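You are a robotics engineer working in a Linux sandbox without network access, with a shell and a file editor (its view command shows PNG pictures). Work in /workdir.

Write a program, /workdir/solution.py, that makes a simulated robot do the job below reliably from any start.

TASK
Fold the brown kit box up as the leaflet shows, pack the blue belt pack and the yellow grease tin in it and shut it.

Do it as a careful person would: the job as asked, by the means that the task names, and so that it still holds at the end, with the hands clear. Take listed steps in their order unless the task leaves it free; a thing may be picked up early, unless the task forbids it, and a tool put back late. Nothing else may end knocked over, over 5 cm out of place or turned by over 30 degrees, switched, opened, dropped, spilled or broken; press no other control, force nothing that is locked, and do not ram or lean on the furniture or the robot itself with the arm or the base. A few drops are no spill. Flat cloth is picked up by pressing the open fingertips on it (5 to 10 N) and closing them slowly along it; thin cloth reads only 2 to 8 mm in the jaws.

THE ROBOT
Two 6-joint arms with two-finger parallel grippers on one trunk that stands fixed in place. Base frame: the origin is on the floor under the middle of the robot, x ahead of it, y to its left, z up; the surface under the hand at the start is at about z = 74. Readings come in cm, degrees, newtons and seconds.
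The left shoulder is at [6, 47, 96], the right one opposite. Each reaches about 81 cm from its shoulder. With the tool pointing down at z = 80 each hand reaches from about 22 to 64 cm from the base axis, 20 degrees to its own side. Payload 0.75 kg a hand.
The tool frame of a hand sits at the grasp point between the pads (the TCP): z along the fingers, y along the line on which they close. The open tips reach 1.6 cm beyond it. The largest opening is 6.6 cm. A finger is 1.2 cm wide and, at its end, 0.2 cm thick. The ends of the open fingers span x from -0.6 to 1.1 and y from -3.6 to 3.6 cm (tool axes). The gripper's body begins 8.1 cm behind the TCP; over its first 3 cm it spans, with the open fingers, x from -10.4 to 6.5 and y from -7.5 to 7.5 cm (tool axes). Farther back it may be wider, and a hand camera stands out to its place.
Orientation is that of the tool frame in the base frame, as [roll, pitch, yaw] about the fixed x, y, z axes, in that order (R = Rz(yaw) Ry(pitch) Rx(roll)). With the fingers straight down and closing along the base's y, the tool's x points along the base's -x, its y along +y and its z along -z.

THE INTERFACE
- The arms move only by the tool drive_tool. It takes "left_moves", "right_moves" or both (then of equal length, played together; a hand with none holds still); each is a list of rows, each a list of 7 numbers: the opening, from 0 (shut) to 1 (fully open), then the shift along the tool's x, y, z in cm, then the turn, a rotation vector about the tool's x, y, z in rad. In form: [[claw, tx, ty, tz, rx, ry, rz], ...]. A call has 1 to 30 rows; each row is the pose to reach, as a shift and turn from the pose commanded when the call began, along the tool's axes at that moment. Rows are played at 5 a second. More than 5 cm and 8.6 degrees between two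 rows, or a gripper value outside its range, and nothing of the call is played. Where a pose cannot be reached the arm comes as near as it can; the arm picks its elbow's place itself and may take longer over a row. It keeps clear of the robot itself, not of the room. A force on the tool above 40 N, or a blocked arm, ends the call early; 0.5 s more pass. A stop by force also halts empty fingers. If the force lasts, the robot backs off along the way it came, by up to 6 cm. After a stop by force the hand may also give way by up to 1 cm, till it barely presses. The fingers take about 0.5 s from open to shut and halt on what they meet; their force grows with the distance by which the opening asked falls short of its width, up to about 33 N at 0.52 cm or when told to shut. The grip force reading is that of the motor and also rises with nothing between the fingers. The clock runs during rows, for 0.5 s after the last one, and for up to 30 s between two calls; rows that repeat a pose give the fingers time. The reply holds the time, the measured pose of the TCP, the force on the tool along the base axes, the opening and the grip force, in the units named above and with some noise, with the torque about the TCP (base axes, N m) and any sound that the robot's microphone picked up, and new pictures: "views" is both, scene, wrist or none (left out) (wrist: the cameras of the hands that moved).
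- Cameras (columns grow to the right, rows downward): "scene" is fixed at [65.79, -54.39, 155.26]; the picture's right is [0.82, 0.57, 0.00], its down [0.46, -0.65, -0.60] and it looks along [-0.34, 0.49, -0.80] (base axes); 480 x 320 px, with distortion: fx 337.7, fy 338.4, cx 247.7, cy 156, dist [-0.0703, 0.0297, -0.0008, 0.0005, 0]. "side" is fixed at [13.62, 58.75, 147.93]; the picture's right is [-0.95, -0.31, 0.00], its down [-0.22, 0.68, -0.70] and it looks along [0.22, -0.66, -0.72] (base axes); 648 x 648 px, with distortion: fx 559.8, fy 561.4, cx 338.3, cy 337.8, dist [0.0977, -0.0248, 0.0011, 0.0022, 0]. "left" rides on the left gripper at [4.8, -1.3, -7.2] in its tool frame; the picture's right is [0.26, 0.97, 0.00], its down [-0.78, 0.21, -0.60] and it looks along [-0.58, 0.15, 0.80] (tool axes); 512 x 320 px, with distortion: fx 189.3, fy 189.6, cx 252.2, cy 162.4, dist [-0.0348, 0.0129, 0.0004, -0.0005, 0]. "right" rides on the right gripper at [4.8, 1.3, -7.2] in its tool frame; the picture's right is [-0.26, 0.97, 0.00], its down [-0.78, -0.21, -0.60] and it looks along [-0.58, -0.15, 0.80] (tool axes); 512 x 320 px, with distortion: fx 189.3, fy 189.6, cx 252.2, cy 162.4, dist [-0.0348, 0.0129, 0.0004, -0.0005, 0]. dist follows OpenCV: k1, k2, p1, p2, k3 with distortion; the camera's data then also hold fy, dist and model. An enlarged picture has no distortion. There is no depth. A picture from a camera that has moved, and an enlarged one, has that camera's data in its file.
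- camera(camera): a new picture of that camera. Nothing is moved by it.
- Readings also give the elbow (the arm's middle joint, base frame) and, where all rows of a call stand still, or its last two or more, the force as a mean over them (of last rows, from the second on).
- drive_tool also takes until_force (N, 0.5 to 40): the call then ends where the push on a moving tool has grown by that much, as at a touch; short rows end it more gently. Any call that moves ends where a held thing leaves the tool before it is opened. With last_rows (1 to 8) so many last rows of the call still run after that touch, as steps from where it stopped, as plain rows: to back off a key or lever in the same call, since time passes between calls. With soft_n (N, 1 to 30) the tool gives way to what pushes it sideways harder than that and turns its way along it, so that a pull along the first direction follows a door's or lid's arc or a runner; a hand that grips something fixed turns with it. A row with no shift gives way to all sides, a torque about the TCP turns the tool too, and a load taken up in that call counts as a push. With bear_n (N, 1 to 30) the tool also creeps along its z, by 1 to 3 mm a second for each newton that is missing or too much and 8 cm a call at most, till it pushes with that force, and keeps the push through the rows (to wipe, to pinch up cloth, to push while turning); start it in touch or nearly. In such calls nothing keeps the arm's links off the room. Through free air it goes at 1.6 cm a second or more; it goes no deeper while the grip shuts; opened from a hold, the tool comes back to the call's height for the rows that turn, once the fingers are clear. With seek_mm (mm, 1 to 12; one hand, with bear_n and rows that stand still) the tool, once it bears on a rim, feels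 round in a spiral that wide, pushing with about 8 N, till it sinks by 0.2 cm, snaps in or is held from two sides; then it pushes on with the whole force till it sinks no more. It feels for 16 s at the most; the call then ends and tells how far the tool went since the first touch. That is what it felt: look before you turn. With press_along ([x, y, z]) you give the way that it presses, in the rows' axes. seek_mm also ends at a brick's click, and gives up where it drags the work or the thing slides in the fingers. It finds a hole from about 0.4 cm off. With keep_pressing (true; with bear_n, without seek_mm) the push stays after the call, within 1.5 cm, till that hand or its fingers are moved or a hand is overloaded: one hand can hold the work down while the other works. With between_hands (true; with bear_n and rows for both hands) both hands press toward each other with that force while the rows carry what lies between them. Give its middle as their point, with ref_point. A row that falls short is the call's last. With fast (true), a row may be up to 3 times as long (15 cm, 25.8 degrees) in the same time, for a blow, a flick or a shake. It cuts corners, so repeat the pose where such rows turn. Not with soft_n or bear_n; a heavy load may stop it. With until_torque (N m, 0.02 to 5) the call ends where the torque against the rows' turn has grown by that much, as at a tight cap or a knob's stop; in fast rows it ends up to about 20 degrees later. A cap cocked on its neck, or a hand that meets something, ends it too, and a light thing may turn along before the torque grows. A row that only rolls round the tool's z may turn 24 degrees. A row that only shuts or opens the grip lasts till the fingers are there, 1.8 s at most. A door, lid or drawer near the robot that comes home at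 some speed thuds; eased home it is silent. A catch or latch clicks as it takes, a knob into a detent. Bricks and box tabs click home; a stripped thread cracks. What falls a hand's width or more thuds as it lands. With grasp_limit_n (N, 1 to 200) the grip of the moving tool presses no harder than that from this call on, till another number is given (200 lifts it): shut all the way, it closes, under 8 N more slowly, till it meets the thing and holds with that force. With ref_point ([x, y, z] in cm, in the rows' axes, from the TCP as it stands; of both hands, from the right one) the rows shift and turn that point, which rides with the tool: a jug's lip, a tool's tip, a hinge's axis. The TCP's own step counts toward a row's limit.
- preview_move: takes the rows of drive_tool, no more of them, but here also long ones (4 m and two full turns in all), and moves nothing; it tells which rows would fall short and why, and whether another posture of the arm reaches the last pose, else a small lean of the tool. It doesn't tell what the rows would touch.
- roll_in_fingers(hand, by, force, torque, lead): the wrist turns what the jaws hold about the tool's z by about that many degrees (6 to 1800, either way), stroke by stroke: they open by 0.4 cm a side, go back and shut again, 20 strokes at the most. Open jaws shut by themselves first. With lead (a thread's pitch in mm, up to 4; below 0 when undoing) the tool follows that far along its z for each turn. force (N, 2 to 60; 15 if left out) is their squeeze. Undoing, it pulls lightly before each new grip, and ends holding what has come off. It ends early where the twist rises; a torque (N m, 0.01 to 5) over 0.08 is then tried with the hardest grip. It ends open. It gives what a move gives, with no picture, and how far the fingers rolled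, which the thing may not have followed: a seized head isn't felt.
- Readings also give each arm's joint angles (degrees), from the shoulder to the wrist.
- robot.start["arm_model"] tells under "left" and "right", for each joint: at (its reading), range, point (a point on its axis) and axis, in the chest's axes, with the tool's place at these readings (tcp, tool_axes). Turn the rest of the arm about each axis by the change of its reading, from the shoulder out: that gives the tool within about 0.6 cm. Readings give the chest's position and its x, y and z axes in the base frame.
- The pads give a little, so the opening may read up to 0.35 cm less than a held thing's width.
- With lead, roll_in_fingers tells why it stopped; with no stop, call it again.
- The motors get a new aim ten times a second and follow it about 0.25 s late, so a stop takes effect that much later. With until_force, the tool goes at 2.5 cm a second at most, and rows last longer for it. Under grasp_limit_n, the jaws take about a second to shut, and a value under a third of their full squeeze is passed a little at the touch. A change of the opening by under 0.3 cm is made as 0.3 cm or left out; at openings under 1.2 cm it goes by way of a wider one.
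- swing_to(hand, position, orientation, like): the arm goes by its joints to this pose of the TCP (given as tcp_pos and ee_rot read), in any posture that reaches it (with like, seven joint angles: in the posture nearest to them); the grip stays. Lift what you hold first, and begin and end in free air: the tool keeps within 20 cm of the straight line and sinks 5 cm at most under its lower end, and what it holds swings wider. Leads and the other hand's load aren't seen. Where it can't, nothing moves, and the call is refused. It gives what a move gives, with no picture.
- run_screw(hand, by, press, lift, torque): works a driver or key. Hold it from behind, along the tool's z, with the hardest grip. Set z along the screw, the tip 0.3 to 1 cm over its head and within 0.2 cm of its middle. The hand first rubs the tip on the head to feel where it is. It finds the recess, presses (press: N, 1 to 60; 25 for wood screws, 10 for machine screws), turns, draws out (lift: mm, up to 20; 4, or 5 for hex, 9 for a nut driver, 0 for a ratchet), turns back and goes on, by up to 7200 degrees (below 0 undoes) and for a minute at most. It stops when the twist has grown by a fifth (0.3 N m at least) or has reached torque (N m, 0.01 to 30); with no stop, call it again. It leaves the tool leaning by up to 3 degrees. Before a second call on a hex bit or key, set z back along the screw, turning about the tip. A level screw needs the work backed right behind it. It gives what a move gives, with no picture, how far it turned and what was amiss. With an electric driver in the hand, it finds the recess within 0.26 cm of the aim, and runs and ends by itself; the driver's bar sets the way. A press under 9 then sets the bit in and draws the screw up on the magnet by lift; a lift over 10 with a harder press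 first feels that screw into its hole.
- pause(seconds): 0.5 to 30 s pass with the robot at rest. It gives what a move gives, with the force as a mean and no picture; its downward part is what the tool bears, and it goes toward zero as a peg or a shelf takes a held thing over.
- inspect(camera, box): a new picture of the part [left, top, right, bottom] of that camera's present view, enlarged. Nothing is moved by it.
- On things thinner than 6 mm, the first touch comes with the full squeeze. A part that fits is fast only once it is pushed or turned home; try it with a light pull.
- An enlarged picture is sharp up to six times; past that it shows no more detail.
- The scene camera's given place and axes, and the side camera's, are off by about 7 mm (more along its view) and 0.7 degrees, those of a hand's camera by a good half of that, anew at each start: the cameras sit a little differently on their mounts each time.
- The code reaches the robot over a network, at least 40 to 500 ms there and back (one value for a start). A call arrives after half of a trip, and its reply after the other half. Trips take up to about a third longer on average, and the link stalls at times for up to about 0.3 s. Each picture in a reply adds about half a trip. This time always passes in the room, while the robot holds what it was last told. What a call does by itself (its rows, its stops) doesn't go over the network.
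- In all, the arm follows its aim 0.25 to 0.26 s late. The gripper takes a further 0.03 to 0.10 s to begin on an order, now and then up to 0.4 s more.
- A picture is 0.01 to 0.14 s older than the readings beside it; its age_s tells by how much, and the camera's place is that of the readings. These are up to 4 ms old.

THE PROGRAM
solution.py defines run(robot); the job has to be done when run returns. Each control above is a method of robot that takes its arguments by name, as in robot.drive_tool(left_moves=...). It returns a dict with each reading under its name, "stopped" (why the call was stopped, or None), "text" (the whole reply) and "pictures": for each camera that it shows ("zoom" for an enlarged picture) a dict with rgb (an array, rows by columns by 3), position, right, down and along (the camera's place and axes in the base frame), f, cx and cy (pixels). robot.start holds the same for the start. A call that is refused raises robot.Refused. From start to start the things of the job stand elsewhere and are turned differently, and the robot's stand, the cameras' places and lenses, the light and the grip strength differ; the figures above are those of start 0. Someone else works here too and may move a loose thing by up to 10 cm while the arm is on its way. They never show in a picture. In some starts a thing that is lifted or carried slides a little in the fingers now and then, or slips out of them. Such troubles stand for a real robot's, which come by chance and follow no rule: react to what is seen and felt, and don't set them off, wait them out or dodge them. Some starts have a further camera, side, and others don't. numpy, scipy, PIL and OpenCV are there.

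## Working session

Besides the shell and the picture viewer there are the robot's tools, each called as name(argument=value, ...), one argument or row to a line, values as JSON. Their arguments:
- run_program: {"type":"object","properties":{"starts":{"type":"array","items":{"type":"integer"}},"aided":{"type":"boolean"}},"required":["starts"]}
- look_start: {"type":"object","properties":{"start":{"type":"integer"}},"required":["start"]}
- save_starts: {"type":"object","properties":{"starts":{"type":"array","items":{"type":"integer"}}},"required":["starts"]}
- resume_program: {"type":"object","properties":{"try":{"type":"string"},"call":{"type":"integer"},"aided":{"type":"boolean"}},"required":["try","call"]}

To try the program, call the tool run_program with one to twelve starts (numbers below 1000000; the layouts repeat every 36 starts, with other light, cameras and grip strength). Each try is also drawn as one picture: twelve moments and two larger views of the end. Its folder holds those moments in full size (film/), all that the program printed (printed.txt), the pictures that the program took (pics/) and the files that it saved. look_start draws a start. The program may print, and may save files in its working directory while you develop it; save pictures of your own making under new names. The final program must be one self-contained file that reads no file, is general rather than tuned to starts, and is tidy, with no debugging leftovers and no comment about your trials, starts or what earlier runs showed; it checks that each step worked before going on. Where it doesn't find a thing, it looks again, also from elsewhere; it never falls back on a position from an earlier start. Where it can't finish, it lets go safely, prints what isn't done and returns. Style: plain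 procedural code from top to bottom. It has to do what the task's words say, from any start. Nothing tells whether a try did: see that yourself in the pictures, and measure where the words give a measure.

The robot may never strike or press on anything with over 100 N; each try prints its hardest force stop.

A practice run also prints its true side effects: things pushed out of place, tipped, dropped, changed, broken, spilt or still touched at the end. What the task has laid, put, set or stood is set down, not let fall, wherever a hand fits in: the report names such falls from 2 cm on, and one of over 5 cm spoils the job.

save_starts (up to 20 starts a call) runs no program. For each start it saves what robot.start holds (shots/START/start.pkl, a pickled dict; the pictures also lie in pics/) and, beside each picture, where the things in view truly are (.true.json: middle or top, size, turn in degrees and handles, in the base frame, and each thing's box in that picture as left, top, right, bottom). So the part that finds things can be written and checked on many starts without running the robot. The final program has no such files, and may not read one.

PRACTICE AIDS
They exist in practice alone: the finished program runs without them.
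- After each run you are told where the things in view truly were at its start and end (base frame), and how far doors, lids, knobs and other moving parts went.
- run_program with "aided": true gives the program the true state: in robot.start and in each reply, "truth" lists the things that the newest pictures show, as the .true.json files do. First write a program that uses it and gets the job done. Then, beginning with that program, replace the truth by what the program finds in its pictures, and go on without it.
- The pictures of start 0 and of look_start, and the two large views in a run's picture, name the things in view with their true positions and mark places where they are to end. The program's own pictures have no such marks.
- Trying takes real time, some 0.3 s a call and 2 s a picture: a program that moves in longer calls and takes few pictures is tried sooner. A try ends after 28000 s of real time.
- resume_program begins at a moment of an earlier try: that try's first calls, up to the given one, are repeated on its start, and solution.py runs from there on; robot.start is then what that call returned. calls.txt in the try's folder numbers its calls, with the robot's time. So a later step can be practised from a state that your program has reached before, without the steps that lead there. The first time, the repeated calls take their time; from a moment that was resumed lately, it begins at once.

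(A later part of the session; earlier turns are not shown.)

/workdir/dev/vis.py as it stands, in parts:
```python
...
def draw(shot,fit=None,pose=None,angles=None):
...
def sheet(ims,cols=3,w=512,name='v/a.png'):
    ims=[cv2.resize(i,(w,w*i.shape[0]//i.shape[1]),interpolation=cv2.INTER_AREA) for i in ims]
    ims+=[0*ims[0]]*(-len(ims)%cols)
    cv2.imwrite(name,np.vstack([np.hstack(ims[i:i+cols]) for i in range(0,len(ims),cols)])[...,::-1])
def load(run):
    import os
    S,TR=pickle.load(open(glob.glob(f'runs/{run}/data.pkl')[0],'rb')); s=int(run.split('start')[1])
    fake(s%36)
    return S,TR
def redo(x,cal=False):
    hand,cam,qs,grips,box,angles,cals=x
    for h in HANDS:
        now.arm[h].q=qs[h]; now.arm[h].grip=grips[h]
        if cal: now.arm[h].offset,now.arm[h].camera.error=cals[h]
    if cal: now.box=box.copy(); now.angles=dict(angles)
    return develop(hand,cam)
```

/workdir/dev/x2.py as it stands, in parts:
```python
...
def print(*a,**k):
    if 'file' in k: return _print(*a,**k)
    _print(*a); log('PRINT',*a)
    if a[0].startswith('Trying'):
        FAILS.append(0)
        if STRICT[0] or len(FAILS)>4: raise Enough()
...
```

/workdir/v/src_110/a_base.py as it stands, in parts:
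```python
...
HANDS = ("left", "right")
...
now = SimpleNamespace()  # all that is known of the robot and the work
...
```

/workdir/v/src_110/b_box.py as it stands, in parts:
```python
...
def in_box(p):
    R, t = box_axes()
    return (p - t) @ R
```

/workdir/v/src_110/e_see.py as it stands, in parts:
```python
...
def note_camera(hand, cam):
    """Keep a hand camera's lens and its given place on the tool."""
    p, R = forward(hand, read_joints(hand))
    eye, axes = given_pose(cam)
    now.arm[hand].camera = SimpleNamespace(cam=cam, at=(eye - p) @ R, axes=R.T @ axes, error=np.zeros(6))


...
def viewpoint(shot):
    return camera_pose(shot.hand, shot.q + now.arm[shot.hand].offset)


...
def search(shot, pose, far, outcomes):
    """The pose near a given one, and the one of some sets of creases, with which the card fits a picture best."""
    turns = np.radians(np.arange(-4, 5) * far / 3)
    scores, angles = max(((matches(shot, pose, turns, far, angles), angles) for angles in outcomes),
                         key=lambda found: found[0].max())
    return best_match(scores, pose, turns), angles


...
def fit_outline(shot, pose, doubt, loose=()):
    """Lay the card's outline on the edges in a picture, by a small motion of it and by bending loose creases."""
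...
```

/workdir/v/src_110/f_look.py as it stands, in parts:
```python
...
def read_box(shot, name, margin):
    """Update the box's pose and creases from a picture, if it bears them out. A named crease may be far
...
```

View /workdir/runs/115_start113/film.png

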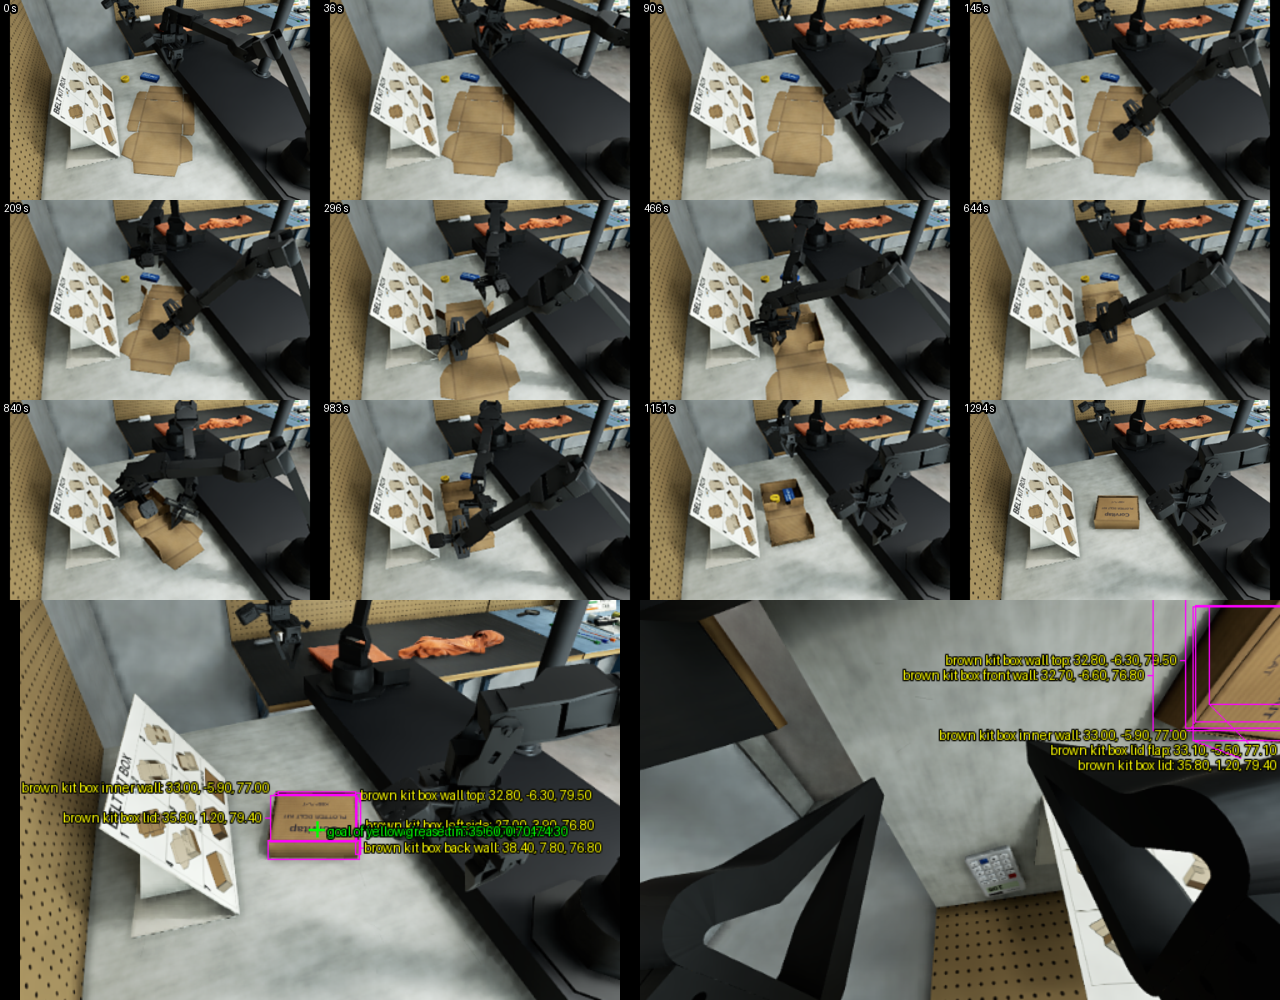

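```bash
cd /workdir && sed -n 1,110p src/i_fold.py; sed -n '/ 7[0-9][0-9] /,/ 9[0-9][0-9] /p' runs/115_start113/log.txt | cut -c1-150 | head -24
```

```text
# ---------------------------------------------------------------- raising walls, wings and the flap

PRISE_FORCE, PRESS_FORCE = 12, 30
SKEWS = (0, 12, -12, 24, -24, 36, -36, 46, -46)
# For each kind of panel: how far it is bent, with what force at the most, and the angle at which it then rests.
FOLDS = {"side": (170, 22, 90), "wing": (172, 15, 92), "flap": (136, 9, 75), "top": (120, 0, 0)}


def along_edge(out, skew, side, lean):
    """Axes for a hand whose fingers close across an edge, with the finger on one side outermost:
    tilted along the edge by skew, and outward by lean."""
    skew, lean = np.radians([skew, lean])
    down = -np.sin(lean) * out - np.cos(lean) * UP
    return frame(np.cos(skew) * down + np.sin(skew) * vec(-out[1], out[0], 0),
                 side * (np.cos(lean) * out - np.sin(lean) * UP))


def spoke(out, angle):
    return out * np.cos(np.radians(angle)) + UP * np.sin(np.radians(angle))


def hinge(name):
    """The foot of a crease's middle, the way out from it, and how far out the edge lies that it is lifted by."""
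    panel = PANELS["inner" if name == "top" else name]
    return panel.pivot * (1, 1, 0), panel.out, ((panel.outline - panel.pivot[:2]) @ panel.out[:2]).max()


def prise_stops(name, shift, R, side):
    """The outer finger comes down on the table and slides against a flat panel's edge."""
    root, out, width = hinge(name)
    root = root + shift * PANELS[name].axis + UP * tip_drop(R)
    return [stop(root + out * (width + 0.8) + 0.3 * UP, R, 1, side, bends={}),
            stop(root + out * (width + 0.8), R, 1, side, -2.5 * UP),
            stop(root + out * width, R, 1, side, -6 * out - 2 * UP),
            stop(root + width * spoke(out, 20), R, 1, side, -PRISE_FORCE * out, {name: 20}),
            stop(root + width * spoke(out, 60), R, 1, side, bends={name: 60})]


def crease_stops(name, shift, R, side):
    """The outer finger gets under a lifted panel and turns it well past upright, since card springs back."""
    def at(radius, angle, rise, push=(0, 0, 0), bends=None):
        return stop(root + radius * spoke(out, angle) + UP * rise, R, 1, side, push, bends)

    (root, out, width), most = hinge(name), FOLDS[kind(name)][0]
    root = root + shift * PANELS[name].axis + UP * tip_drop(R)
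    stops = [at(width + 0.9, 0, 0.35, bends={name: 20})]
    stops += [at(width, a, -1.4, -3 * out, {name: a} if a == 90 else None) for a in range(20, 91, 14)]
    stops += [at(width - 1.4, a, 0.4 * np.sin(np.radians(a - 90)), a / 30 * spoke(out, a + 90), {name: a} if a == most else None)
              for a in np.linspace(90, most, 6)[1:]]
    return stops + [at(width, most - 25, 0.6), at(width, min(115, most - 25), 2.2, bends={name: 90})]


def panel_job(name, state):
    out = PANELS[name].out
    shifts = -out[0] * vec(1, 3) if name in WINGS else (0, -3, 3)
    ways = [(abs(skew) / 90 + abs(shift) / 15 + (lean > 7) * 0.15 + (second != 10) * 0.2,
             prise_stops(name, shift, along_edge(out, skew, side, lean), side)
             + crease_stops(name, shift, along_edge(out, skew, side, second), side))
            for shift, skew, side, (lean, second) in product(shifts, SKEWS, (1, -1), ((7, 10), (7, 0), (14, 10), (14, 22)))]
    places = LID_PLACES if "lid" in chain(name) else FLOOR_PLACES
    return make_job(name, ways, holds_on(places), state)


def prise_once(hand, name, stops, top, force):
    """Press a fingertip against a panel's edge and lift it by friction; tell how high it got."""
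    (_, out, width), R, side, holder = hinge(name), stops[0].R, stops[0].side, OTHER[hand]

    def at(angle, facing, lift):
        press = force * np.interp(facing, (45, 75), (1, 0.3))
        return stop(root + width * spoke(out, angle), R, 1, side,
                    lift * spoke(out, facing + 90) - press * spoke(out, 0.9 * facing))

    play({hand: line(hand, [in_world(s) for s in stops[:2]], 0.5)}, rest=0)
    play({hand: line(hand, [in_world(stops[2])], 0.5), holder: bearing(holder, 3 * out)})
    start, held = tip_at(hand, side) - width * out, tip_at(holder)
    root, angle = start, 0
    arc = [at(0, 0, -1)] + [at(a, a, a / 4) for a in (4, 8, 12)]
    for _ in range(9):
        counter = 0.75 * force * out * np.cos(np.radians(angle))
        play({hand: line(hand, [in_world(s) for s in arc], 0.6), holder: bearing(holder, counter)}, rest=0)
        here, root = tip_at(hand, side), start + out * np.clip((tip_at(holder) - held) @ out, -2, 0)
        along, high = (here - root) @ out, here[2] - root[2]
        if np.hypot(along, high) < width - 1:
            break
        angle = np.degrees(np.arctan2(high, along))
        if angle > top - 4:
            break
        arc = [at(min(angle + ahead, top), angle + 0.7 * ahead, 3.5) for ahead in (5, 10, 15)]
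    clear = stops[0].tip + 0.2 * out + UP * (high + 0.3)
    back = [in_world(stop(p, R, 1, side)) for p in (here + 0.3 * (clear - here), clear)]
    play({hand: line(hand, back), holder: bearing(holder)}, rest=0)
    return angle


def prise(plan, top):
    """Bring the hand to a panel's edge, and lift that if it lies flat; tell whether there is room under it."""
    lifted = sum(now.angles[name] for name in chain("inner" if plan.job.name == "top" else plan.job.name)) > 14
    approach(plan.hand, plan.stops[5 * lifted], 1.2)
    return lifted or any(prise_once(plan.hand, plan.job.name, plan.stops, top, PRISE_FORCE + more) > 0.65 * top
                         for more in (1, 4, 5))


def push_home(hand, s, most, near=0.3):
    """Push harder the way that a stop pushes, up to some force, till the finger has got near that stop."""
    arm, along = now.arm[hand], unit(s.push)
    while (s.tip - tip_at(hand, s.side)) @ along > near and length(arm.push) < most:
        play({hand: [step(arm.q, arm.grip, arm.push + 3 * way(*along))]}, rest=1)


  702 DONE front LS=90/90 LF=90/90 RF=90/90 FW=90/90 WT=80/90 IW=99/90 (40,-1,354) e(0.3,0.1,0.4)
  702 SLIDE to (40.1,-4.9,373.3)
  730   tow (40,-5,373) e(0.2,0.0,-0.7)
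  734 PLAN w+ l 1.5 (14.1,21) (-0.1,-0.2) 1 hold (-6,19.5) (0.3,0.4)
  762   prise 57
  775 DONE w+ RW=90/92 (40,-5,375) e(0.2,-0.1,0.3)
  775 PLAN flap l 1.8 (0,32.5) (-0.2,-0.1) 1 hold (-3,16.5) (0.6,0.2)
  810 PRINT Trying again, since a hand was out of reach, approached as far as the arm can: row 2 (row 2: the arm would meet the robot's body; short by
  816 PLAN flap l 1.6 (0,32.5) (-0.4,-0.1) 1 hold (-3,16.5) (0.6,0.2)
  830 PRINT Trying again, since a hand was out of reach, approached as far as the arm can: row 2 (row 2: the arm would meet the robot's body; short by
  836 PLAN flap l 2.1 (0,32.5) (-0.2,-0.1) -1 hold (-3,16.5) (0.6,0.2)
  857 PRINT Trying again, since a hand was out of reach, approached as far as the arm can: row 2 (row 2: the arm would meet the robot's body; short by
  863 PLAN w+ l 1.7 (14.1,21) (-0.1,-0.2) -1 hold (-3,16.5) (0.6,0.2)
  891 DONE w+ RW=96/97 (40,-5,375) e(0.2,-0.1,0.1)
  891 SLIDE to (39.1,-13.6,353.7)
  934   tow (39,-14,354) e(0.4,-0.2,-0.3)
```

```bash
cd /workdir && sed -n '60,200p' src/d_room.py; ./tx.sh 115_start113 795 812 "LW RW" | cut -c1-120; grep -B4 -A3 "PRINT Trying" runs/115_start135/log.txt runs/115_start125/log.txt | cut -c1-170 | cut -d/ -f2-; ./tx.sh 115_start135 505 524 "LS LB LF"; ./tx.sh 115_start125 222 234 "LS RS"
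```

```text
    for name, panel in PANELS.items():
        low, high = panel.outline.min(0), panel.outline.max(0)
        spots = grid(*(np.linspace(a + 0.01, b - 0.01, int((b - a) / 0.8) + 2) for a, b in zip(low, high)))
        patches[name] = np.array([(u, v, CARD / 2) for u, v in spots
                                  if cv2.pointPolygonTest(panel.outline.astype(np.float32), (u, v), True) > -0.3])
    return patches


PATCHES = make_patches()


def card_points(bends=None, skip=()):
    """Points all over the card and what is packed in it, in the box frame, with some creases changed and what
    hangs on others left out."""
    return np.vstack([PATCHES[name] @ A.T + b for name, (A, b) in placements({**now.angles, **(bends or {})}).items()
                      if not set(chain(name)) & set(skip)] + now.packed)


def raised(points):
    return cKDTree(np.vstack([points[points[:, 2] > 0.7], (0, 0, -99)]))


def card_gap(centres, card, touchable=None):
    """How far balls in the box frame stay from the raised card; the fingers may have less of it to avoid."""
    def gap(tree, part):
        return (tree.query(centres[..., part, :], distance_upper_bound=9)[0] - RADII[part]).min(-1)

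    return np.minimum(gap(touchable or card, slice(6)) + 0.6, gap(card, slice(6, centres.shape[-2])))


def joint_cost(q):
    """How awkward postures are (near a limit, or with a straight elbow or wrist): 0 when easy."""
    margin = np.minimum(np.degrees(q - Q_LOW) - (7, 7, 28, 7, 123, 7), np.degrees(Q_HIGH - q) - (7, 3, 7, 7, 7, 7)).min(-1)
    cost = np.maximum(0, 1 - margin / 18) + 0.1 * np.maximum(0, np.abs(q[..., 3]) - 1) + 0.05 * np.abs(q[..., 5])
    return np.where(margin >= 0, cost, np.inf)


def tightness(gap, enough):
    return np.where(gap < 0, np.inf, 2 * np.maximum(0, 1 - gap / enough) ** 2)


def free_gap(hand, q, grip, card):
    """How close postures come to anything at all, the other arm included; a load is a ball round the fingertips."""
    other = now.arm[OTHER[hand]]
    centres = balls(hand, q, grip)
    tips = (centres[..., 0, :] + centres[..., 3, :]) / 2
    at_tips = np.min([card.query(in_box(tips))[0], leaflet_gap(tips), plate_gap(tips), tips[..., 2] - TABLE - 1], 0)
    return np.min([arm_gap(centres, balls(OTHER[hand], other.q, other.grip)) - 1, room_gap(centres),
                   card_gap(in_box(centres), card), centres[..., :6, 2].min(-1) - TABLE - 1,
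                   at_tips - now.arm[hand].load], 0)


def rest_joints(hand, x=30, y=36, z=100):
    return inverse(hand, vec(x, -y * SIGN[hand], z), DOWN)


def ways_out(hand, q, grip):
    """Short paths from a posture up into free air."""
    p, R = forward(hand, q)
    start = step(q, grip)
    yield [start]
    for height, direction in product((4, 8, 12, 17), (UP, -R[:, 2])):
        try:
            path = [start] + line(hand, [(p + direction * height, R, grip)], 2.0, start)
        except Trouble:
            continue
        qs = np.array([row.q for row in path])
        if np.minimum(qs - Q_LOW, Q_HIGH - qs).min() > 0.02 and np.abs(np.diff(qs, axis=0)).max() < 0.5:
            yield path


def route(hand, q, grip):
    """A path to a posture that keeps clear of everything, as far as its two ends allow."""
    def gap(path):
        return free_gap(hand, np.array([row.q for row in path]), np.array([row.grip for row in path]), card).min()

    arm, card = now.arm[hand], raised(card_points())
    ends = []
    for end in ((arm.q, arm.grip), (q, grip)):
        paths = list(ways_out(hand, *end))
        allowed = min(1.0, gap(paths[0])) - 0.15
        ends.append([(path, len(path) + 40 * max(0, allowed - gap(path))) for path in paths])
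    vias = [[]] + [[rest_joints(hand, *place)] for place in ((34, 22, 98), (30, 36, 100), (30, 40, 108))]
    options = [(a + b + 12 * i, up, via, down[::-1]) for (up, a), (down, b) in product(*ends)
               for i, via in enumerate(vias)]
    best = np.inf, None
    for cost, up, via, down in sorted(options, key=lambda option: option[0]):
        if cost >= best[0]:
            break
        qs = [up[-1].q, *via, down[0].q]
        across = [row for a, b in zip(qs, qs[1:]) for row in glide(hand, a, b, grip)]
        cost += 40 * max(0, 2 - gap(up[-1:] + across))
        if cost < best[0]:
            best = cost, up[1:] + across + down[1:]
    return best[1]


def travel(hand, q, grip, rest=0):
    """Move through free air to a posture and check that the arm got there."""
    play({hand: route(hand, q, grip)}, rest)
    if length(forward(hand, true_joints(hand))[0] - forward(hand, q)[0]) > 2:
        take_over(hand)
        raise Trouble("the %s arm was held up on its way" % hand)


def let_go(hand):
    """Ease off, and lift the fingers from what they pressed on."""
    arm = now.arm[hand]
    if arm.hold:
        p, R = forward(hand, true_joints(hand))
        arm.hold = None
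        play({hand: line(hand, [(p + UP * 0.1, R, arm.grip), (p + UP * 1.6, R, arm.grip)])}, rest=0)


def loosen(hand):
    """Part fingers that may have been stopped while they pinched the card."""
    arm = now.arm[hand]
    if not arm.hold and arm.grip < 0.35:
        play({hand: [step(arm.q, 0.35)]}, rest=3)


def retire(hand):
    let_go(hand)
    if np.abs(now.arm[hand].q - rest_joints(hand)).max() > 0.1:
        travel(hand, rest_joints(hand), 1)


797 19/0 RW=90 | (-5,4,1) (-2,-5,20)
803 21/0 RW=90 | (-1,0,2) (-1,-5,20)
805 4/0 RW=90 | (1,-1,6) (-2,-4,19)
806 3/3 RW=90 | (-6,7,3) (-3,-9,21)
808 5/5 RW=90 | (-8,13,2) (-2,-16,22) out of reach
115_start135/log.txt-  442   tow (36,9,116) e(-3.3,-0.1,11.8)
115_start135/log.txt-  445 PLAN e-+ r 1.4 (-11.5,10.9) (-0,-0) 0 hold (0,-5.5) (-0.2,0.1)
115_start135/log.txt-  493 DONE e-+ LS=87/83 RS=92/93 LF=-41/-40 LB=92/90 RB=80/94 (39,9,104) e(-0.2,0.3,-0.3)
115_start135/log.txt-  493 SLIDE to (34.6,7.5,167.8)
115_start135/log.txt:  522 PRINT Trying again, since a hand was stopped in row 21 (left hand): the arm was blocked; the commanded pose is now the measured one
115_start135/log.txt-  528   read_box failed 36 left e-+ share 0.18 38 [4.   4.55]
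115_start135/log.txt-  532   read_box failed 37 left e-+ share 0.21 44 [88.  0.]
115_start135/log.txt-  543   read_box failed 38 left e-+ share 0.20 36 [8.   4.55]
--
115_start125/log.txt-  160 SLIDE to (37.1,11.6,-22.4)
115_start125/log.txt-  191   tow (37,12,-22) e(0.2,0.0,-0.4)
115_start125/log.txt-  195 PLAN s- l 2.6 (-15.3,0) (0.1,-0.6) 1 hold (6,-2) (0,0.5)
115_start125/log.txt-  224   prise 56
115_start125/log.txt:  232 PRINT Trying again, since a hand was stopped in row 30 (left hand): the force on the tool passed its limit at 40 N (the readings are from 
115_start125/log.txt-  235 SLIDE to (38.3,7.9,-18)
115_start125/log.txt-  276   tow (38,8,-18) e(-0.1,-0.0,-0.0)
115_start125/log.txt-  279 PLAN s- l 3.9 (-15.3,0) (0.1,-0.6) -1 hold (0,-5.5) (-0.3,0.4)
--
115_start125/log.txt-  704 PLAN w+ l 1.4 (14.1,21) (-0.1,-0.2) 1 hold (-6,19.5) (0.3,0.4)
115_start125/log.txt-  728   prise 53
115_start125/log.txt-  740 DONE w+ RW=87/92 (38,-6,7) e(-0.0,-0.1,-0.3)
115_start125/log.txt-  740 PLAN flap l 1.9 (0,32.5) (-0.6,-0.1) 1 hold (-6,19.5) (0.3,0.4)
115_start125/log.txt:  751 PRINT Trying again, since a hand was out of reach, approached as far as the arm can: row 2 (row 2: the arm would meet the robot's body; sh
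115_start125/log.txt-  757 SLIDE to (35.7,-7.1,6.8)
115_start125/log.txt-  783   tow (36,-7,7) e(-0.1,-0.1,0.8)
115_start125/log.txt-  786 PLAN flap l 2.0 (0,32.5) (-0.2,-0.2) 1 hold (0,16.5) (0,0.7)
510 30/0 LS=87 LF=-41 LB=92 | (6,-4,-2) (3,2,1)
512 5/0 LS=87 LF=-41 LB=92 | (1,0,2) (3,2,1)
516 12/0 LS=87 LF=-41 LB=92 | (-1,1,3) (2,3,1)
520 30/0 LS=87 LF=-41 LB=91 | (-0,0,-1) (2,-0,0) stopped in row 21 (left hand)
224 7/7 LS=25 RS=90 | (4,-2,-3) (2,2,19)
230 30/0 LS=146 RS=90 | (-0,3,4) (-2,-3,3) stopped in row 30 (left hand)
```

```bash
cd /workdir && sed -n '/^def drag(/,/^def slide_box/p' src/h_shift.py; sed -n '/^def slide_box/,/^def [a-z_]*(.*$/p' src/h_shift.py; grep "^51[0-9]\|^52[0-2]" runs/115_start135/texts.txt | cut -c1-330 | sed 's/LS=.*W=/W=/'; grep -A14 "PRINT Trying" runs/115_start135/log.txt | tail -4 | cut -c1-150; ./sn.sh 115_start135:522 115_start125:232 115_start125:1121; ls runs/115_start135/snap* runs/115_start125/snap*
```

```text
def drag(goal):
    """Press on the card with both hands and slide it to a pose; tell whether places were found to do so."""
    holds = drag_holds(goal)
    if not holds:
        return False
    for hand in HANDS:
        retire(hand)
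    if all(touch_down(hand, s) for hand, s in holds.items()):
        paths = {}
        for hand, s in holds.items():
            places = [in_world(s, pose) for pose in slide_poses([goal])]
            ahead = 0.45 * DRAG_FORCE * unit(places[-1][0] - places[0][0] + 1e-6)
            paths[hand] = line(hand, places[:1] + [(p, R, grip, push + ahead) for p, R, grip, push in places])
        play(paths, rest=2)
        now.box = goal
    for hand in HANDS:
        let_go(hand)
    return True


def slide_box(goal):
def slide_box(goal):
    """Slide the box to a pose, in as many legs as it takes."""
    for hand in HANDS:
        let_go(hand)
    far = np.inf
    for near in (0.5, 1.5, 1.5, 1.5, 1.5, 1.5):
        before, far = far, length((goal - now.box) * SPAN)
        legs = [now.box + (goal - now.box) * share for share in (1, 0.5, 0.25)]
        short = [now.box + (leg - now.box) * min(1, 18 / (far + 0.1)) for leg in legs]
        if not (near < far < before - 1 and (any(map(tow, legs)) or any(map(drag, short)))):
            return
        look_at_box()
510.1 drive_tool {'left': 30, 'right': 0}  W=4.0/6.6 ([40.2, 23.1, 0.0, 98.2, 8.5, 57.0, -104.2], [6.2, -3.8, -1.9]) ([25.3, -16.4, 0.0, 119.1, -3.1, 76.9, 26.6], [3.4, 1.9, 1.2])
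511.8 drive_tool {'left': 5, 'right': 0}  W=4.0/6.6 ([40.7, 25.4, 0.0, 102.0, 6.7, 51.5, -123.9], [1.1, 0.1, 2.2]) ([25.3, -16.4, 0.0, 119.1, -3.1, 76.9, 26.6], [2.9, 2.2, 0.7])
515.5 drive_tool {'left': 12, 'right': 0}  W=0.2/6.6 ([41.0, 29.6, 0.0, 103.5, 6.6, 45.8, -123.5], [-0.8, 0.9, 2.8]) ([25.2, -16.5, 0.0, 119.2, -3.1, 76.9, 26.6], [1.6, 2.7, 0.9])
520.4 drive_tool {'left': 30, 'right': 0} stops so far: 1 | stopped in row 21 (left hand): the arm was blocked; the commanded pose is now the measured one W=0.4/6.6 ([45.0, 26.0, 0.0, 106.8, 2.2, 44.3, -78.6], [-0.1, 0.2, -1.0]) ([25.2, -16.5, 0.0, 119.2, -3.1, 76.8, 26.6], [1.7, -
521.3 swing_to {'left': 0, 'right': 0} stops so far: 1 W=0.2/6.6 ([45.0, 26.0, 0.0, 106.8, 2.4, 44.2, -78.7], [-1.7, 0.7, -0.5]) ([25.2, -16.5, 0.0, 119.2, -3.1, 76.8, 26.6], [0.6, 0.6, 1.3])
522.2 swing_to {'left': 0, 'right': 0} stops so far: 1 W=0.2/6.6 ([45.0, 26.0, 0.0, 106.8, 2.3, 44.2, -78.7], [0.1, 0.8, 0.0]) ([25.2, -16.5, 0.0, 119.2, -3.1, 76.8, 26.6], [-1.3, 0.3, 0.0])
  660   tow (34,8,171) e(-0.3,0.1,0.6)
  665 PLAN e-- l 1.0 (-11.5,-10.9) (-0,-0) 0 hold (0,5.5) (-0.2,-0.1)
  713 DONE e-- LS=87/88 LF=91/90 LB=90/100 (34,9,170) e(-0.3,0.3,0.1)
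  713 PLAN top l 0.0 (0,-19.7) (0,0.1) 1 hold (0,5.5) (-0.2,-0.1)
runs/115_start125/snap_0232_scene.png
runs/115_start125/snap_0232_side.png
runs/115_start125/snap_0751_scene.png
runs/115_start125/snap_0751_side.png
runs/115_start125/snap_1121_scene.png
runs/115_start125/snap_1121_side.png
runs/115_start125/snap_1185_scene.png
runs/115_start125/snap_1185_side.png
runs/115_start135/snap_0522_scene.png
runs/115_start135/snap_0522_side.png
```

View /workdir/v/a.png

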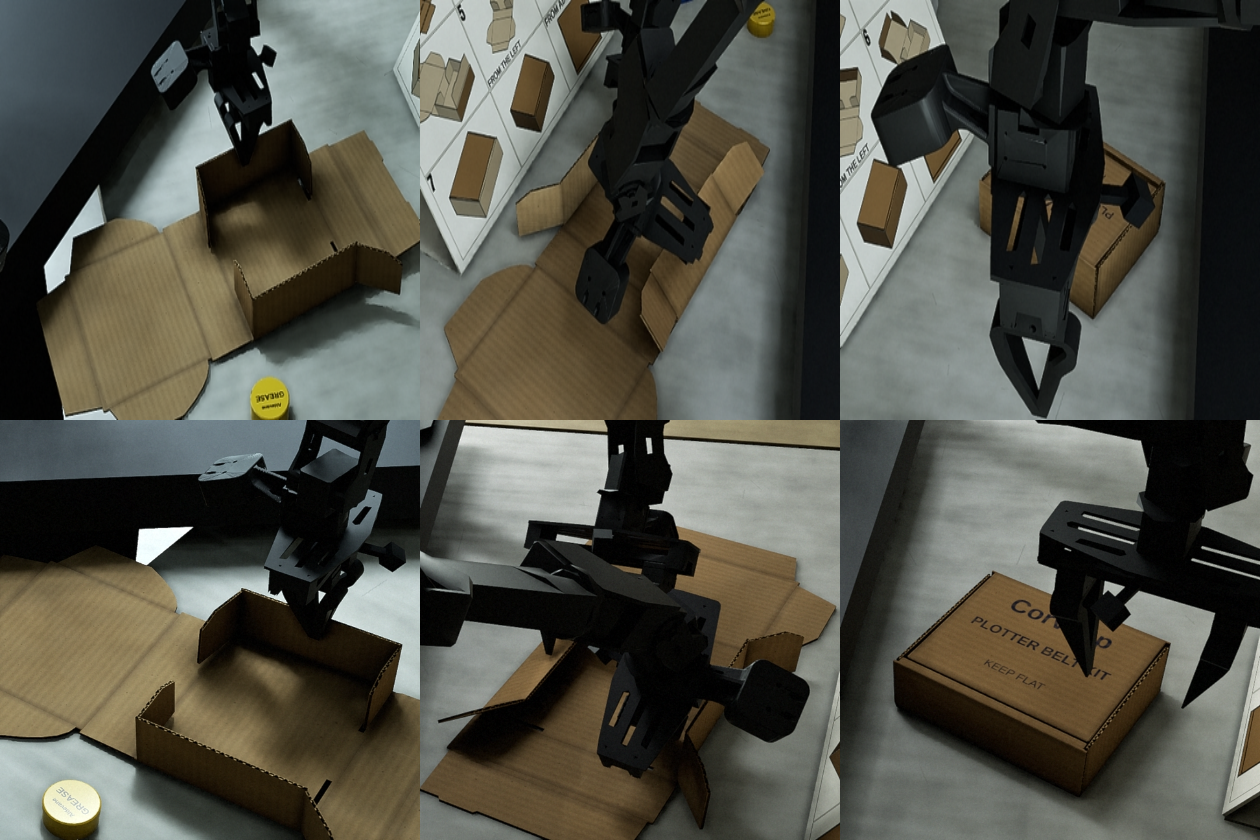

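```bash
cd /workdir && sed -n '1,/^def drag_holds/p' src/h_shift.py; sed -n '235,290p' src/e_see.py; cat dev/pl.py | head -30
```

```text
# ---------------------------------------------------------------- sliding the box

DRAG_FORCE = 11
TRUNK = 10  # card that is pushed under the robot's plate must stay this far ahead
EASY = 2.3  # for a plan that costs more, a better place is sought for the box
SPAN = vec(1, 1, 22)  # how far the card's ends go for each change of its pose
DRAG_PLACES = {"floor": FLOOR_PLACES, "back": LID_PLACES, "front": grid((-6, 0, 6), (-10.3, -16.3))}
CHANCE = np.random.default_rng(0)


def slide_poses(goals, pace=0.8):
    """The poses that the box passes on straight slides to each of some goals in turn."""
    return np.vstack([np.linspace(a, b, int(length((b - a) * SPAN) / pace) + 2) for a, b in zip([now.box, *goals], goals)])


def along_slide(points, goals):
    """Where points of the box frame are at some moments of such slides."""
    poses = slide_poses(goals, 3)
    return points @ np.swapaxes(rot_z(poses[:, 2]), 1, 2) + (poses * (1, 1, 0) + UP * TABLE)[:, None]


def rim_points():
    return folded(RIM_PANEL, RIM, now.angles)[::2, 0]


def slide_is_clear(rim, goals, things):
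    """Whether the card slides without nearing the leaflet, the robot, the table's edge or a loose thing,
    and without straying to the back of the table, where other things stand."""
    points = along_slide(rim, goals)
    gaps = [leaflet_gap(points), points[..., 0] - TRUNK, np.where(rim[:, 2] > SLOT, plate_gap(points), np.inf),
            table_gap(along_slide(np.zeros((1, 3)), goals)) - 8, (now.leaflet.foot - points) @ now.table.inward[:, 0] + 6]
    gaps = np.array([gap.min(1) for gap in gaps + [thing_gap(thing, points) for thing in things]])
    return (gaps >= np.minimum(gaps[:, :1] - 0.2, 1.3)).all()


def straight_slide():
    anywhere = vec(39, 0, now.box[2]) + CHANCE.uniform(-1, 1, 3) * (14, 24, 1.3)
    return [now.box + (anywhere - now.box) * CHANCE.choice((0.3, 1, 1))]


def roundabout_slide():
    """A slide in two legs that turns the box a long way round."""
    swing = CHANCE.uniform(1.3, 3.8) * CHANCE.choice((1, -1))
    return [vec(*CHANCE.uniform((28, -24), (53, 16)), now.box[2] + share * swing) for share in (CHANCE.uniform(0, 0.7), 1)]


def best_slide(jobs, later, things, bound, propose=straight_slide):
    """Search by chance, far and wide and then round the best find, for a slide after which one of some jobs
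    is easy, and as many of the others and the later ones as can be."""
    def consider(goals, total=0.5):
        total += length(np.diff([now.box, *goals], axis=0) * SPAN).sum() / 30
        if total >= best.cost or not slide_is_clear(rim, goals, things):
            return False
        limit = min(3 * EASY, 1 + (best.cost - total) / 2)
        plans = sorted((choose(job, goals[-1], things, max(limit, EASY)) for job in jobs), key=lambda plan: plan.cost)
        total += 2 * max(0, plans[0].cost - 1) if plans[0].hand else np.inf
        total += sum(0.6 * np.clip(plan.cost - 1, 0, EASY - 1) for plan in plans[1:])
        for job in later:
            if total < best.cost:
                total += 0.4 * max(0, choose(job, goals[-1], things, EASY).cost - 1)
        if total < best.cost:
            best.cost, best.goals, best.plan = total, goals, plans[0]
        return True

    rim, best, tried = rim_points(), SimpleNamespace(cost=bound, goals=[]), 0
    consider([now.box], 0)
    for _ in range(4000):
        tried += consider(propose())
        if tried > (80 if best.goals else 400):
            break
    for spread in np.geomspace(5, 0.7, 60) if best.goals else ():
        consider([goal + CHANCE.normal(0, spread, 3) / SPAN for goal in best.goals])
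    return best


def rate_slide(hand, ways, goal):
    """The ways that a hand can keep to while the box slides to a pose, cheapest first, as rate gives them."""
    costs = np.full((3, len(ways.stops)), np.inf)
    swept = np.zeros((len(ways.stops), 3, len(RADII), 3))
    poses = np.linspace(now.box, goal, 3)
    for k, pose in enumerate(poses):
        index, costs_there, swept_there = rate(hand, ways, pose, now.things, 3, len(ways.stops))
        costs[k, index], swept[index, k] = costs_there, swept_there[:, 0]
    costs[:, np.ptp([postures(hand, ways, pose)[:, 0, 5] for pose in poses], axis=0) > 2] = np.inf
    index = np.argsort(costs.max(0))[:400]
    return index, costs.max(0)[index], swept[index]


def tow(goal):
    """Pinch a raised side wall and slide the box to a pose by it; tell whether a hand was found that can do so."""
    def pinch(name, shift, R, width, rise=0):
        tip = hinge(name)[0] + (0, shift, 3.2 + rise + tip_drop(R))
        return stop(tip, R, width / OPENING, bends={} if width else None)

    ways = [(abs(skew) / 90 + abs(shift) / 12, [pinch(name, shift, R, *how) for how in ((4, 3.5), (4, 0), (0, 0))])
            for name in SIDES if abs(now.angles[name] - 90) < 15
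            for shift, skew, side in product((0, -4, 4), SKEWS, (1, -1))
            for R in [along_edge(PANELS[name].out, skew, side, 0)]]
    if not ways:
        return False
    ways = bundle(ways, [(raised(card_points()),)] * 2)
    cost, hand, i = min((costs[0], hand, index[0]) for hand in HANDS for index, costs, _ in [rate_slide(hand, ways, goal)])
    if np.isinf(cost):
        return False
    stops = ways.stops[i]
    retire(OTHER[hand])
    approach(hand, stops[0], 0.1)
    follow(hand, stops, rest=3)
    if jaws(hand) > 0.08:
        play({hand: line(hand, [in_world(stops[2], pose) for pose in slide_poses([goal])])}, rest=2)
        now.box = goal
    follow(hand, [stops[1]], rest=2)
    follow(hand, [stops[0]], rest=0)
    return True


def drag_holds(goal):
    eye, axes = viewpoint(shot)
    doubt = np.r_[doubt, np.full(len(loose), 4.0)]

    def bent(x):
        return {**now.angles, **{name: now.angles[name] + change for name, change in zip(loose, x[6:])}}

    def pixels(x, points):
        return project(shot.cam, ((points @ turn(np.radians(x[3:6])).T + x[:3]) @ R.T + t - eye) @ axes)

    def misses(x):
        at = pixels(x, folded(panels[good], flat[good, None], bent(x))[:, 0])
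        return np.r_[np.sum((at - edges[good]) * normals[good], -1), x / doubt]

    x = np.zeros(len(doubt))
    for reach in (12, 7, 4, 2.5):
        local_eye = ((eye - t) @ R - x[:3]) @ turn(np.radians(x[3:6]))
        panels, flat, points, out = outline(local_eye, bent(x))
        behind = shadow(local_eye, points)
        at, ahead = (pixels(x, np.c_[behind + d, np.zeros(len(out))]) for d in (0, out[:, ::-1] * (-0.05, 0.05)))
        normals = unit((ahead - at)[:, ::-1] * (1, -1) + 1e-9)
        normals *= np.sign(np.sum(normals * (pixels(x, np.c_[behind + 0.1 * out, np.zeros(len(out))]) - at), -1))[:, None]
        shown = sample(shot.clear, at + 4 * normals, 0) * sample(shot.clear, at - 3 * normals, 0) > 0
        shown &= in_sight(eye, points @ R.T + t, shot.beside)
        edges, good = find_edges(shot, at, normals, reach)
        good &= shown
        fit = least_squares(misses, x, loss="cauchy", f_scale=max(0.5, reach / 4), x_scale=doubt, xtol=1e-3, ftol=1e-4)
        x = fit.x
    close = np.abs(fit.fun[:-len(x)]) < 1.2
    return SimpleNamespace(shot=shot, axes=R @ turn(np.radians(x[3:6])), origin=t + R @ x[:3], angles=bent(x),
                           information=fit.jac.T @ fit.jac, count=close.sum(), share=close.sum() / (shown.sum() + 5),
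                           panels=panels[good][close])


def pose_of(fit):
    """Where on the table a fitted outline lies."""
    yaw = np.arctan2(-fit.axes[0, 1], fit.axes[1, 1])
    return vec(*fit.origin[:2], now.box[2] + (yaw - now.box[2] + np.pi) % (2 * np.pi) - np.pi)


# ---------------------------------------------------------------- seeing the leaflet and the loose things

SIZES = {"belt pack": vec(10, 4.8, 2), "grease tin": vec(4.7, 4.7, 2)}


def find_leaflet(shots, doubt):
    """Find the leaflet by its print: three rows of three brown drawings with white between them."""
    def slope(yaw):
        return rot_z(yaw) @ turn((np.radians(63), 0, 0))

    drawings = (grid((-13.3, 0, 13.3), (4.7, 13.9, 22.8), (0,))[:, None] + grid((-1.3, 1.3), (-1, 1), (0,)))
    white = np.vstack([grid((-19.7, -6.7, 6.7, 19.7), np.linspace(1.5, 26, 7), (0,)),
                       grid((-16, -11, -3, 3, 11, 16), (9.3, 18.4), (0,))])
    spots = np.vstack([drawings.reshape(-1, 3), white])
    signs = np.where(np.arange(len(spots)) < 36, 1, -1)

    def scores(poses):
exec(open('dev/vis.py').read())
L=pickle.load(open('v/layouts.pkl','rb'))
f=lambda p:'(%.0f,%.0f,%.0f)'%(p[0],p[1],np.degrees(p[2]))
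sh=lambda n:n if isinstance(n,str) else n[0][0]+''.join('+-'[k<0] for k in n[1:])
def setup(s):
    fake(s); l=L[s]; now.box=vec(*l['box']); now.packed=[]; now.failed=[]; now.locked=[]
    x,y,yaw=l['leaflet']; now.leaflet=SimpleNamespace(foot=vec(x,y,TABLE),axes=rot_z(yaw)@turn((np.radians(63),0,0)),doubt=.6)
    now.things=[SimpleNamespace(name=n,size=SIZES[n],pose=vec(*p)) for n,p in zip(SIZES,l['things'])]
    diag=abs(np.degrees(yaw)+90)>30
    now.table=SimpleNamespace(inward=rot_z(np.radians(45*diag))[:,:2],corner=vec({9:11,11:12,18:8,27:20}[s],{9:-76,11:-65,18:-66,27:-68}[s]) if diag else vec(max(18,x-45),-50))
def state_for(stage):
    st=dict.fromkeys(PANELS,0.0)
    if stage>=1: st.update({n:88 for n in SIDES}); st.update({n:-38 for n in EARS})
    if stage>=2: st.update({n:84 for n in EARS})
    if stage>=3: st.update(rolled(38,42))
    if stage>=4: st.update(rolled(90,180))
    if stage>=5: st.update({n:90 for n in WINGS}); st['flap']=75
    return st
```

```bash
cd /workdir && cat dev/vis.py | head -50; cat > dev/lid1.py <<'P'
exec(open('dev/vis.py').read())
import glob,re
T=lambda f:float(re.findall(r'([\d.]+)\.pkl',f)[0])
for a in sys.argv[1:]:
    run,t=a.split(':'); t=float(t)
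    f=min(glob.glob(f'runs/{run}/ck_*.pkl'),key=lambda f:abs(T(f)-t)); st=pickle.load(open(f,'rb'))
    S,TR=pickle.load(open(f'runs/{run}/data.pkl','rb'))
    print(a,[ (i,s[0],round(s[5]['lid'])) for i,s in enumerate(S)][-6:])
P
python3 dev/lid1.py 115_start125:1121
```

```text
import pickle,glob,sys,time
for f in sorted(glob.glob('src/[a-y]_*.py')): exec(open(f).read())
np.set_printoptions(precision=2,suppress=True,linewidth=200)
def fake(s):
    now.reading=pickle.load(open(f'shots/{s}/start.pkl','rb'))
    now.arm={h:SimpleNamespace(offset=np.zeros(6),hold=None,grip=1,q=read_joints(h),push=np.zeros(3)) for h in HANDS}
    now.angles={n:0.0 for n in PANELS}; now.things=[]; now.packed=[]; now.leaflet=None; now.box=vec(40,0,0)
    for h in HANDS: note_camera(h,now.reading['pictures'][h])
def draw(shot,fit=None,pose=None,angles=None):
    im=np.clip(shot.rgb-8,0,255).astype(np.uint8); im[shot.clear==0]=im[shot.clear==0]//2+np.uint8([0,0,70])
    im=cv2.resize(im,None,fx=2,fy=2)
    R,t=(fit.axes,fit.origin) if fit else box_axes(pose)
    eye=viewpoint(shot)[0]
    _,_,P,_=outline((eye-t)@R,fit.angles if fit else angles or now.angles)
    for u in pixels_of(shot,P@R.T+t):
        if np.abs(u).max()<2000: cv2.circle(im,(int(2*u[0]+1),int(2*u[1]+1)),1,(255,0,0),-1)
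    return im
def sheet(ims,cols=3,w=512,name='v/a.png'):
    ims=[cv2.resize(i,(w,w*i.shape[0]//i.shape[1]),interpolation=cv2.INTER_AREA) for i in ims]
    ims+=[0*ims[0]]*(-len(ims)%cols)
    cv2.imwrite(name,np.vstack([np.hstack(ims[i:i+cols]) for i in range(0,len(ims),cols)])[...,::-1])
def load(run):
    import os
    S,TR=pickle.load(open(glob.glob(f'runs/{run}/data.pkl')[0],'rb')); s=int(run.split('start')[1])
    fake(s%36)
    return S,TR
def redo(x,cal=False):
    hand,cam,qs,grips,box,angles,cals=x
    for h in HANDS:
        now.arm[h].q=qs[h]; now.arm[h].grip=grips[h]
        if cal: now.arm[h].offset,now.arm[h].camera.error=cals[h]
    if cal: now.box=box.copy(); now.angles=dict(angles)
    return develop(hand,cam)
115_start125:1121 [(65, 'left', 0), (66, 'right', 50), (67, 'left', 72), (68, 'right', 50), (69, 'left', 72), (70, 'right', 50)]
```

```bash
cd /workdir && cat > dev/lid1.py <<'P'
exec(open('dev/vis.py').read())
import glob,re
T=lambda f:float(re.findall(r'([\d.]+)\.pkl',f)[0])
ims=[]
for run in sys.argv[1:]:
    S,TR=load(run); st=pickle.load(open(max(glob.glob(f'runs/{run}/ck_*.pkl'),key=T),'rb'))
    for i,x in enumerate(S):
        if x[5]['lid']!=50: continue
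        vars(now).update({k:v for k,v in st.items() if k!='arm'})
        for h in HANDS: note_camera(h,[s for s in S if s[0]==h][0][1]) if 0 else None
        for h in HANDS: now.arm[h].camera=st['arm'][h].camera; now.arm[h].camera.cam=x[1] if h==x[0] else now.arm[h].camera.cam
        shot=redo(x,True); box,ang=now.box.copy(),dict(now.angles); o=[]
        for lid in (93,86,79,72):
            now.angles={**ang,'back':88,'lid':lid,'flap':88}; now.box=search(shot,box,3,[now.angles])[0]
            fit=fit_outline(shot,now.box,(1,1,0.15,0.25,0.25,3)); o.append('%d: %.2f/%d'%(lid,fit.share,fit.count))
            if lid==93: f93=fit
        now.box,now.angles=box,ang; ok=read_box(shot,'lid',5)
        print(run,i,x[0],in_box(viewpoint(shot)[0]).round(),*o,'| read',ok,round(now.angles['back']),round(now.angles['lid']))
        ims.append(draw(shot,f93))
sheet(ims[:9],3,420)
P
python3 dev/lid1.py 115_start125 115_start101 115_start113 115_start135 111_start38 112_start49 113_start72 114_start94
```

```text
115_start125 66 right [ 12. -15.  25.] 93: 0.79/90 86: 0.80/90 79: 0.81/92 72: 0.78/91 | read True 90 72
115_start125 68 right [ 12. -14.  25.] 93: 0.84/112 86: 0.84/112 79: 0.83/112 72: 0.83/112 | read True 89 72
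115_start125 70 right [ 12. -14.  25.] 93: 0.84/99 86: 0.85/101 79: 0.85/101 72: 0.85/100 | read True 86 90
115_start101 59 right [-12. -14.  25.] 93: 0.91/130 86: 0.86/147 79: 0.85/140 72: 0.72/106 | read True 86 91
115_start113 68 right [-13. -14.  25.] 93: 0.91/191 86: 0.88/196 79: 0.85/182 72: 0.84/182 | read True 87 91
115_start135 84 left [ 12. -14.  26.] 93: 0.91/198 86: 0.88/210 79: 0.80/193 72: 0.70/159 | read True 85 92
111_start38 4 left [-12. -13.  25.] 93: 0.96/217 86: 0.89/224 79: 0.78/220 72: 0.82/190 | read True 87 91
112_start49 4 right [-12. -14.  25.] 93: 0.93/152 86: 0.88/152 79: 0.80/153 72: 0.88/145 | read True 88 90
113_start72 4 left [ 13. -14.  26.] 93: 0.95/211 86: 0.91/224 79: 0.81/241 72: 0.74/195 | read True 84 94
114_start94 5 right [-12. -14.  25.] 93: 0.90/137 86: 0.83/117 79: 0.78/120 72: 0.57/101 | read True 87 95
```

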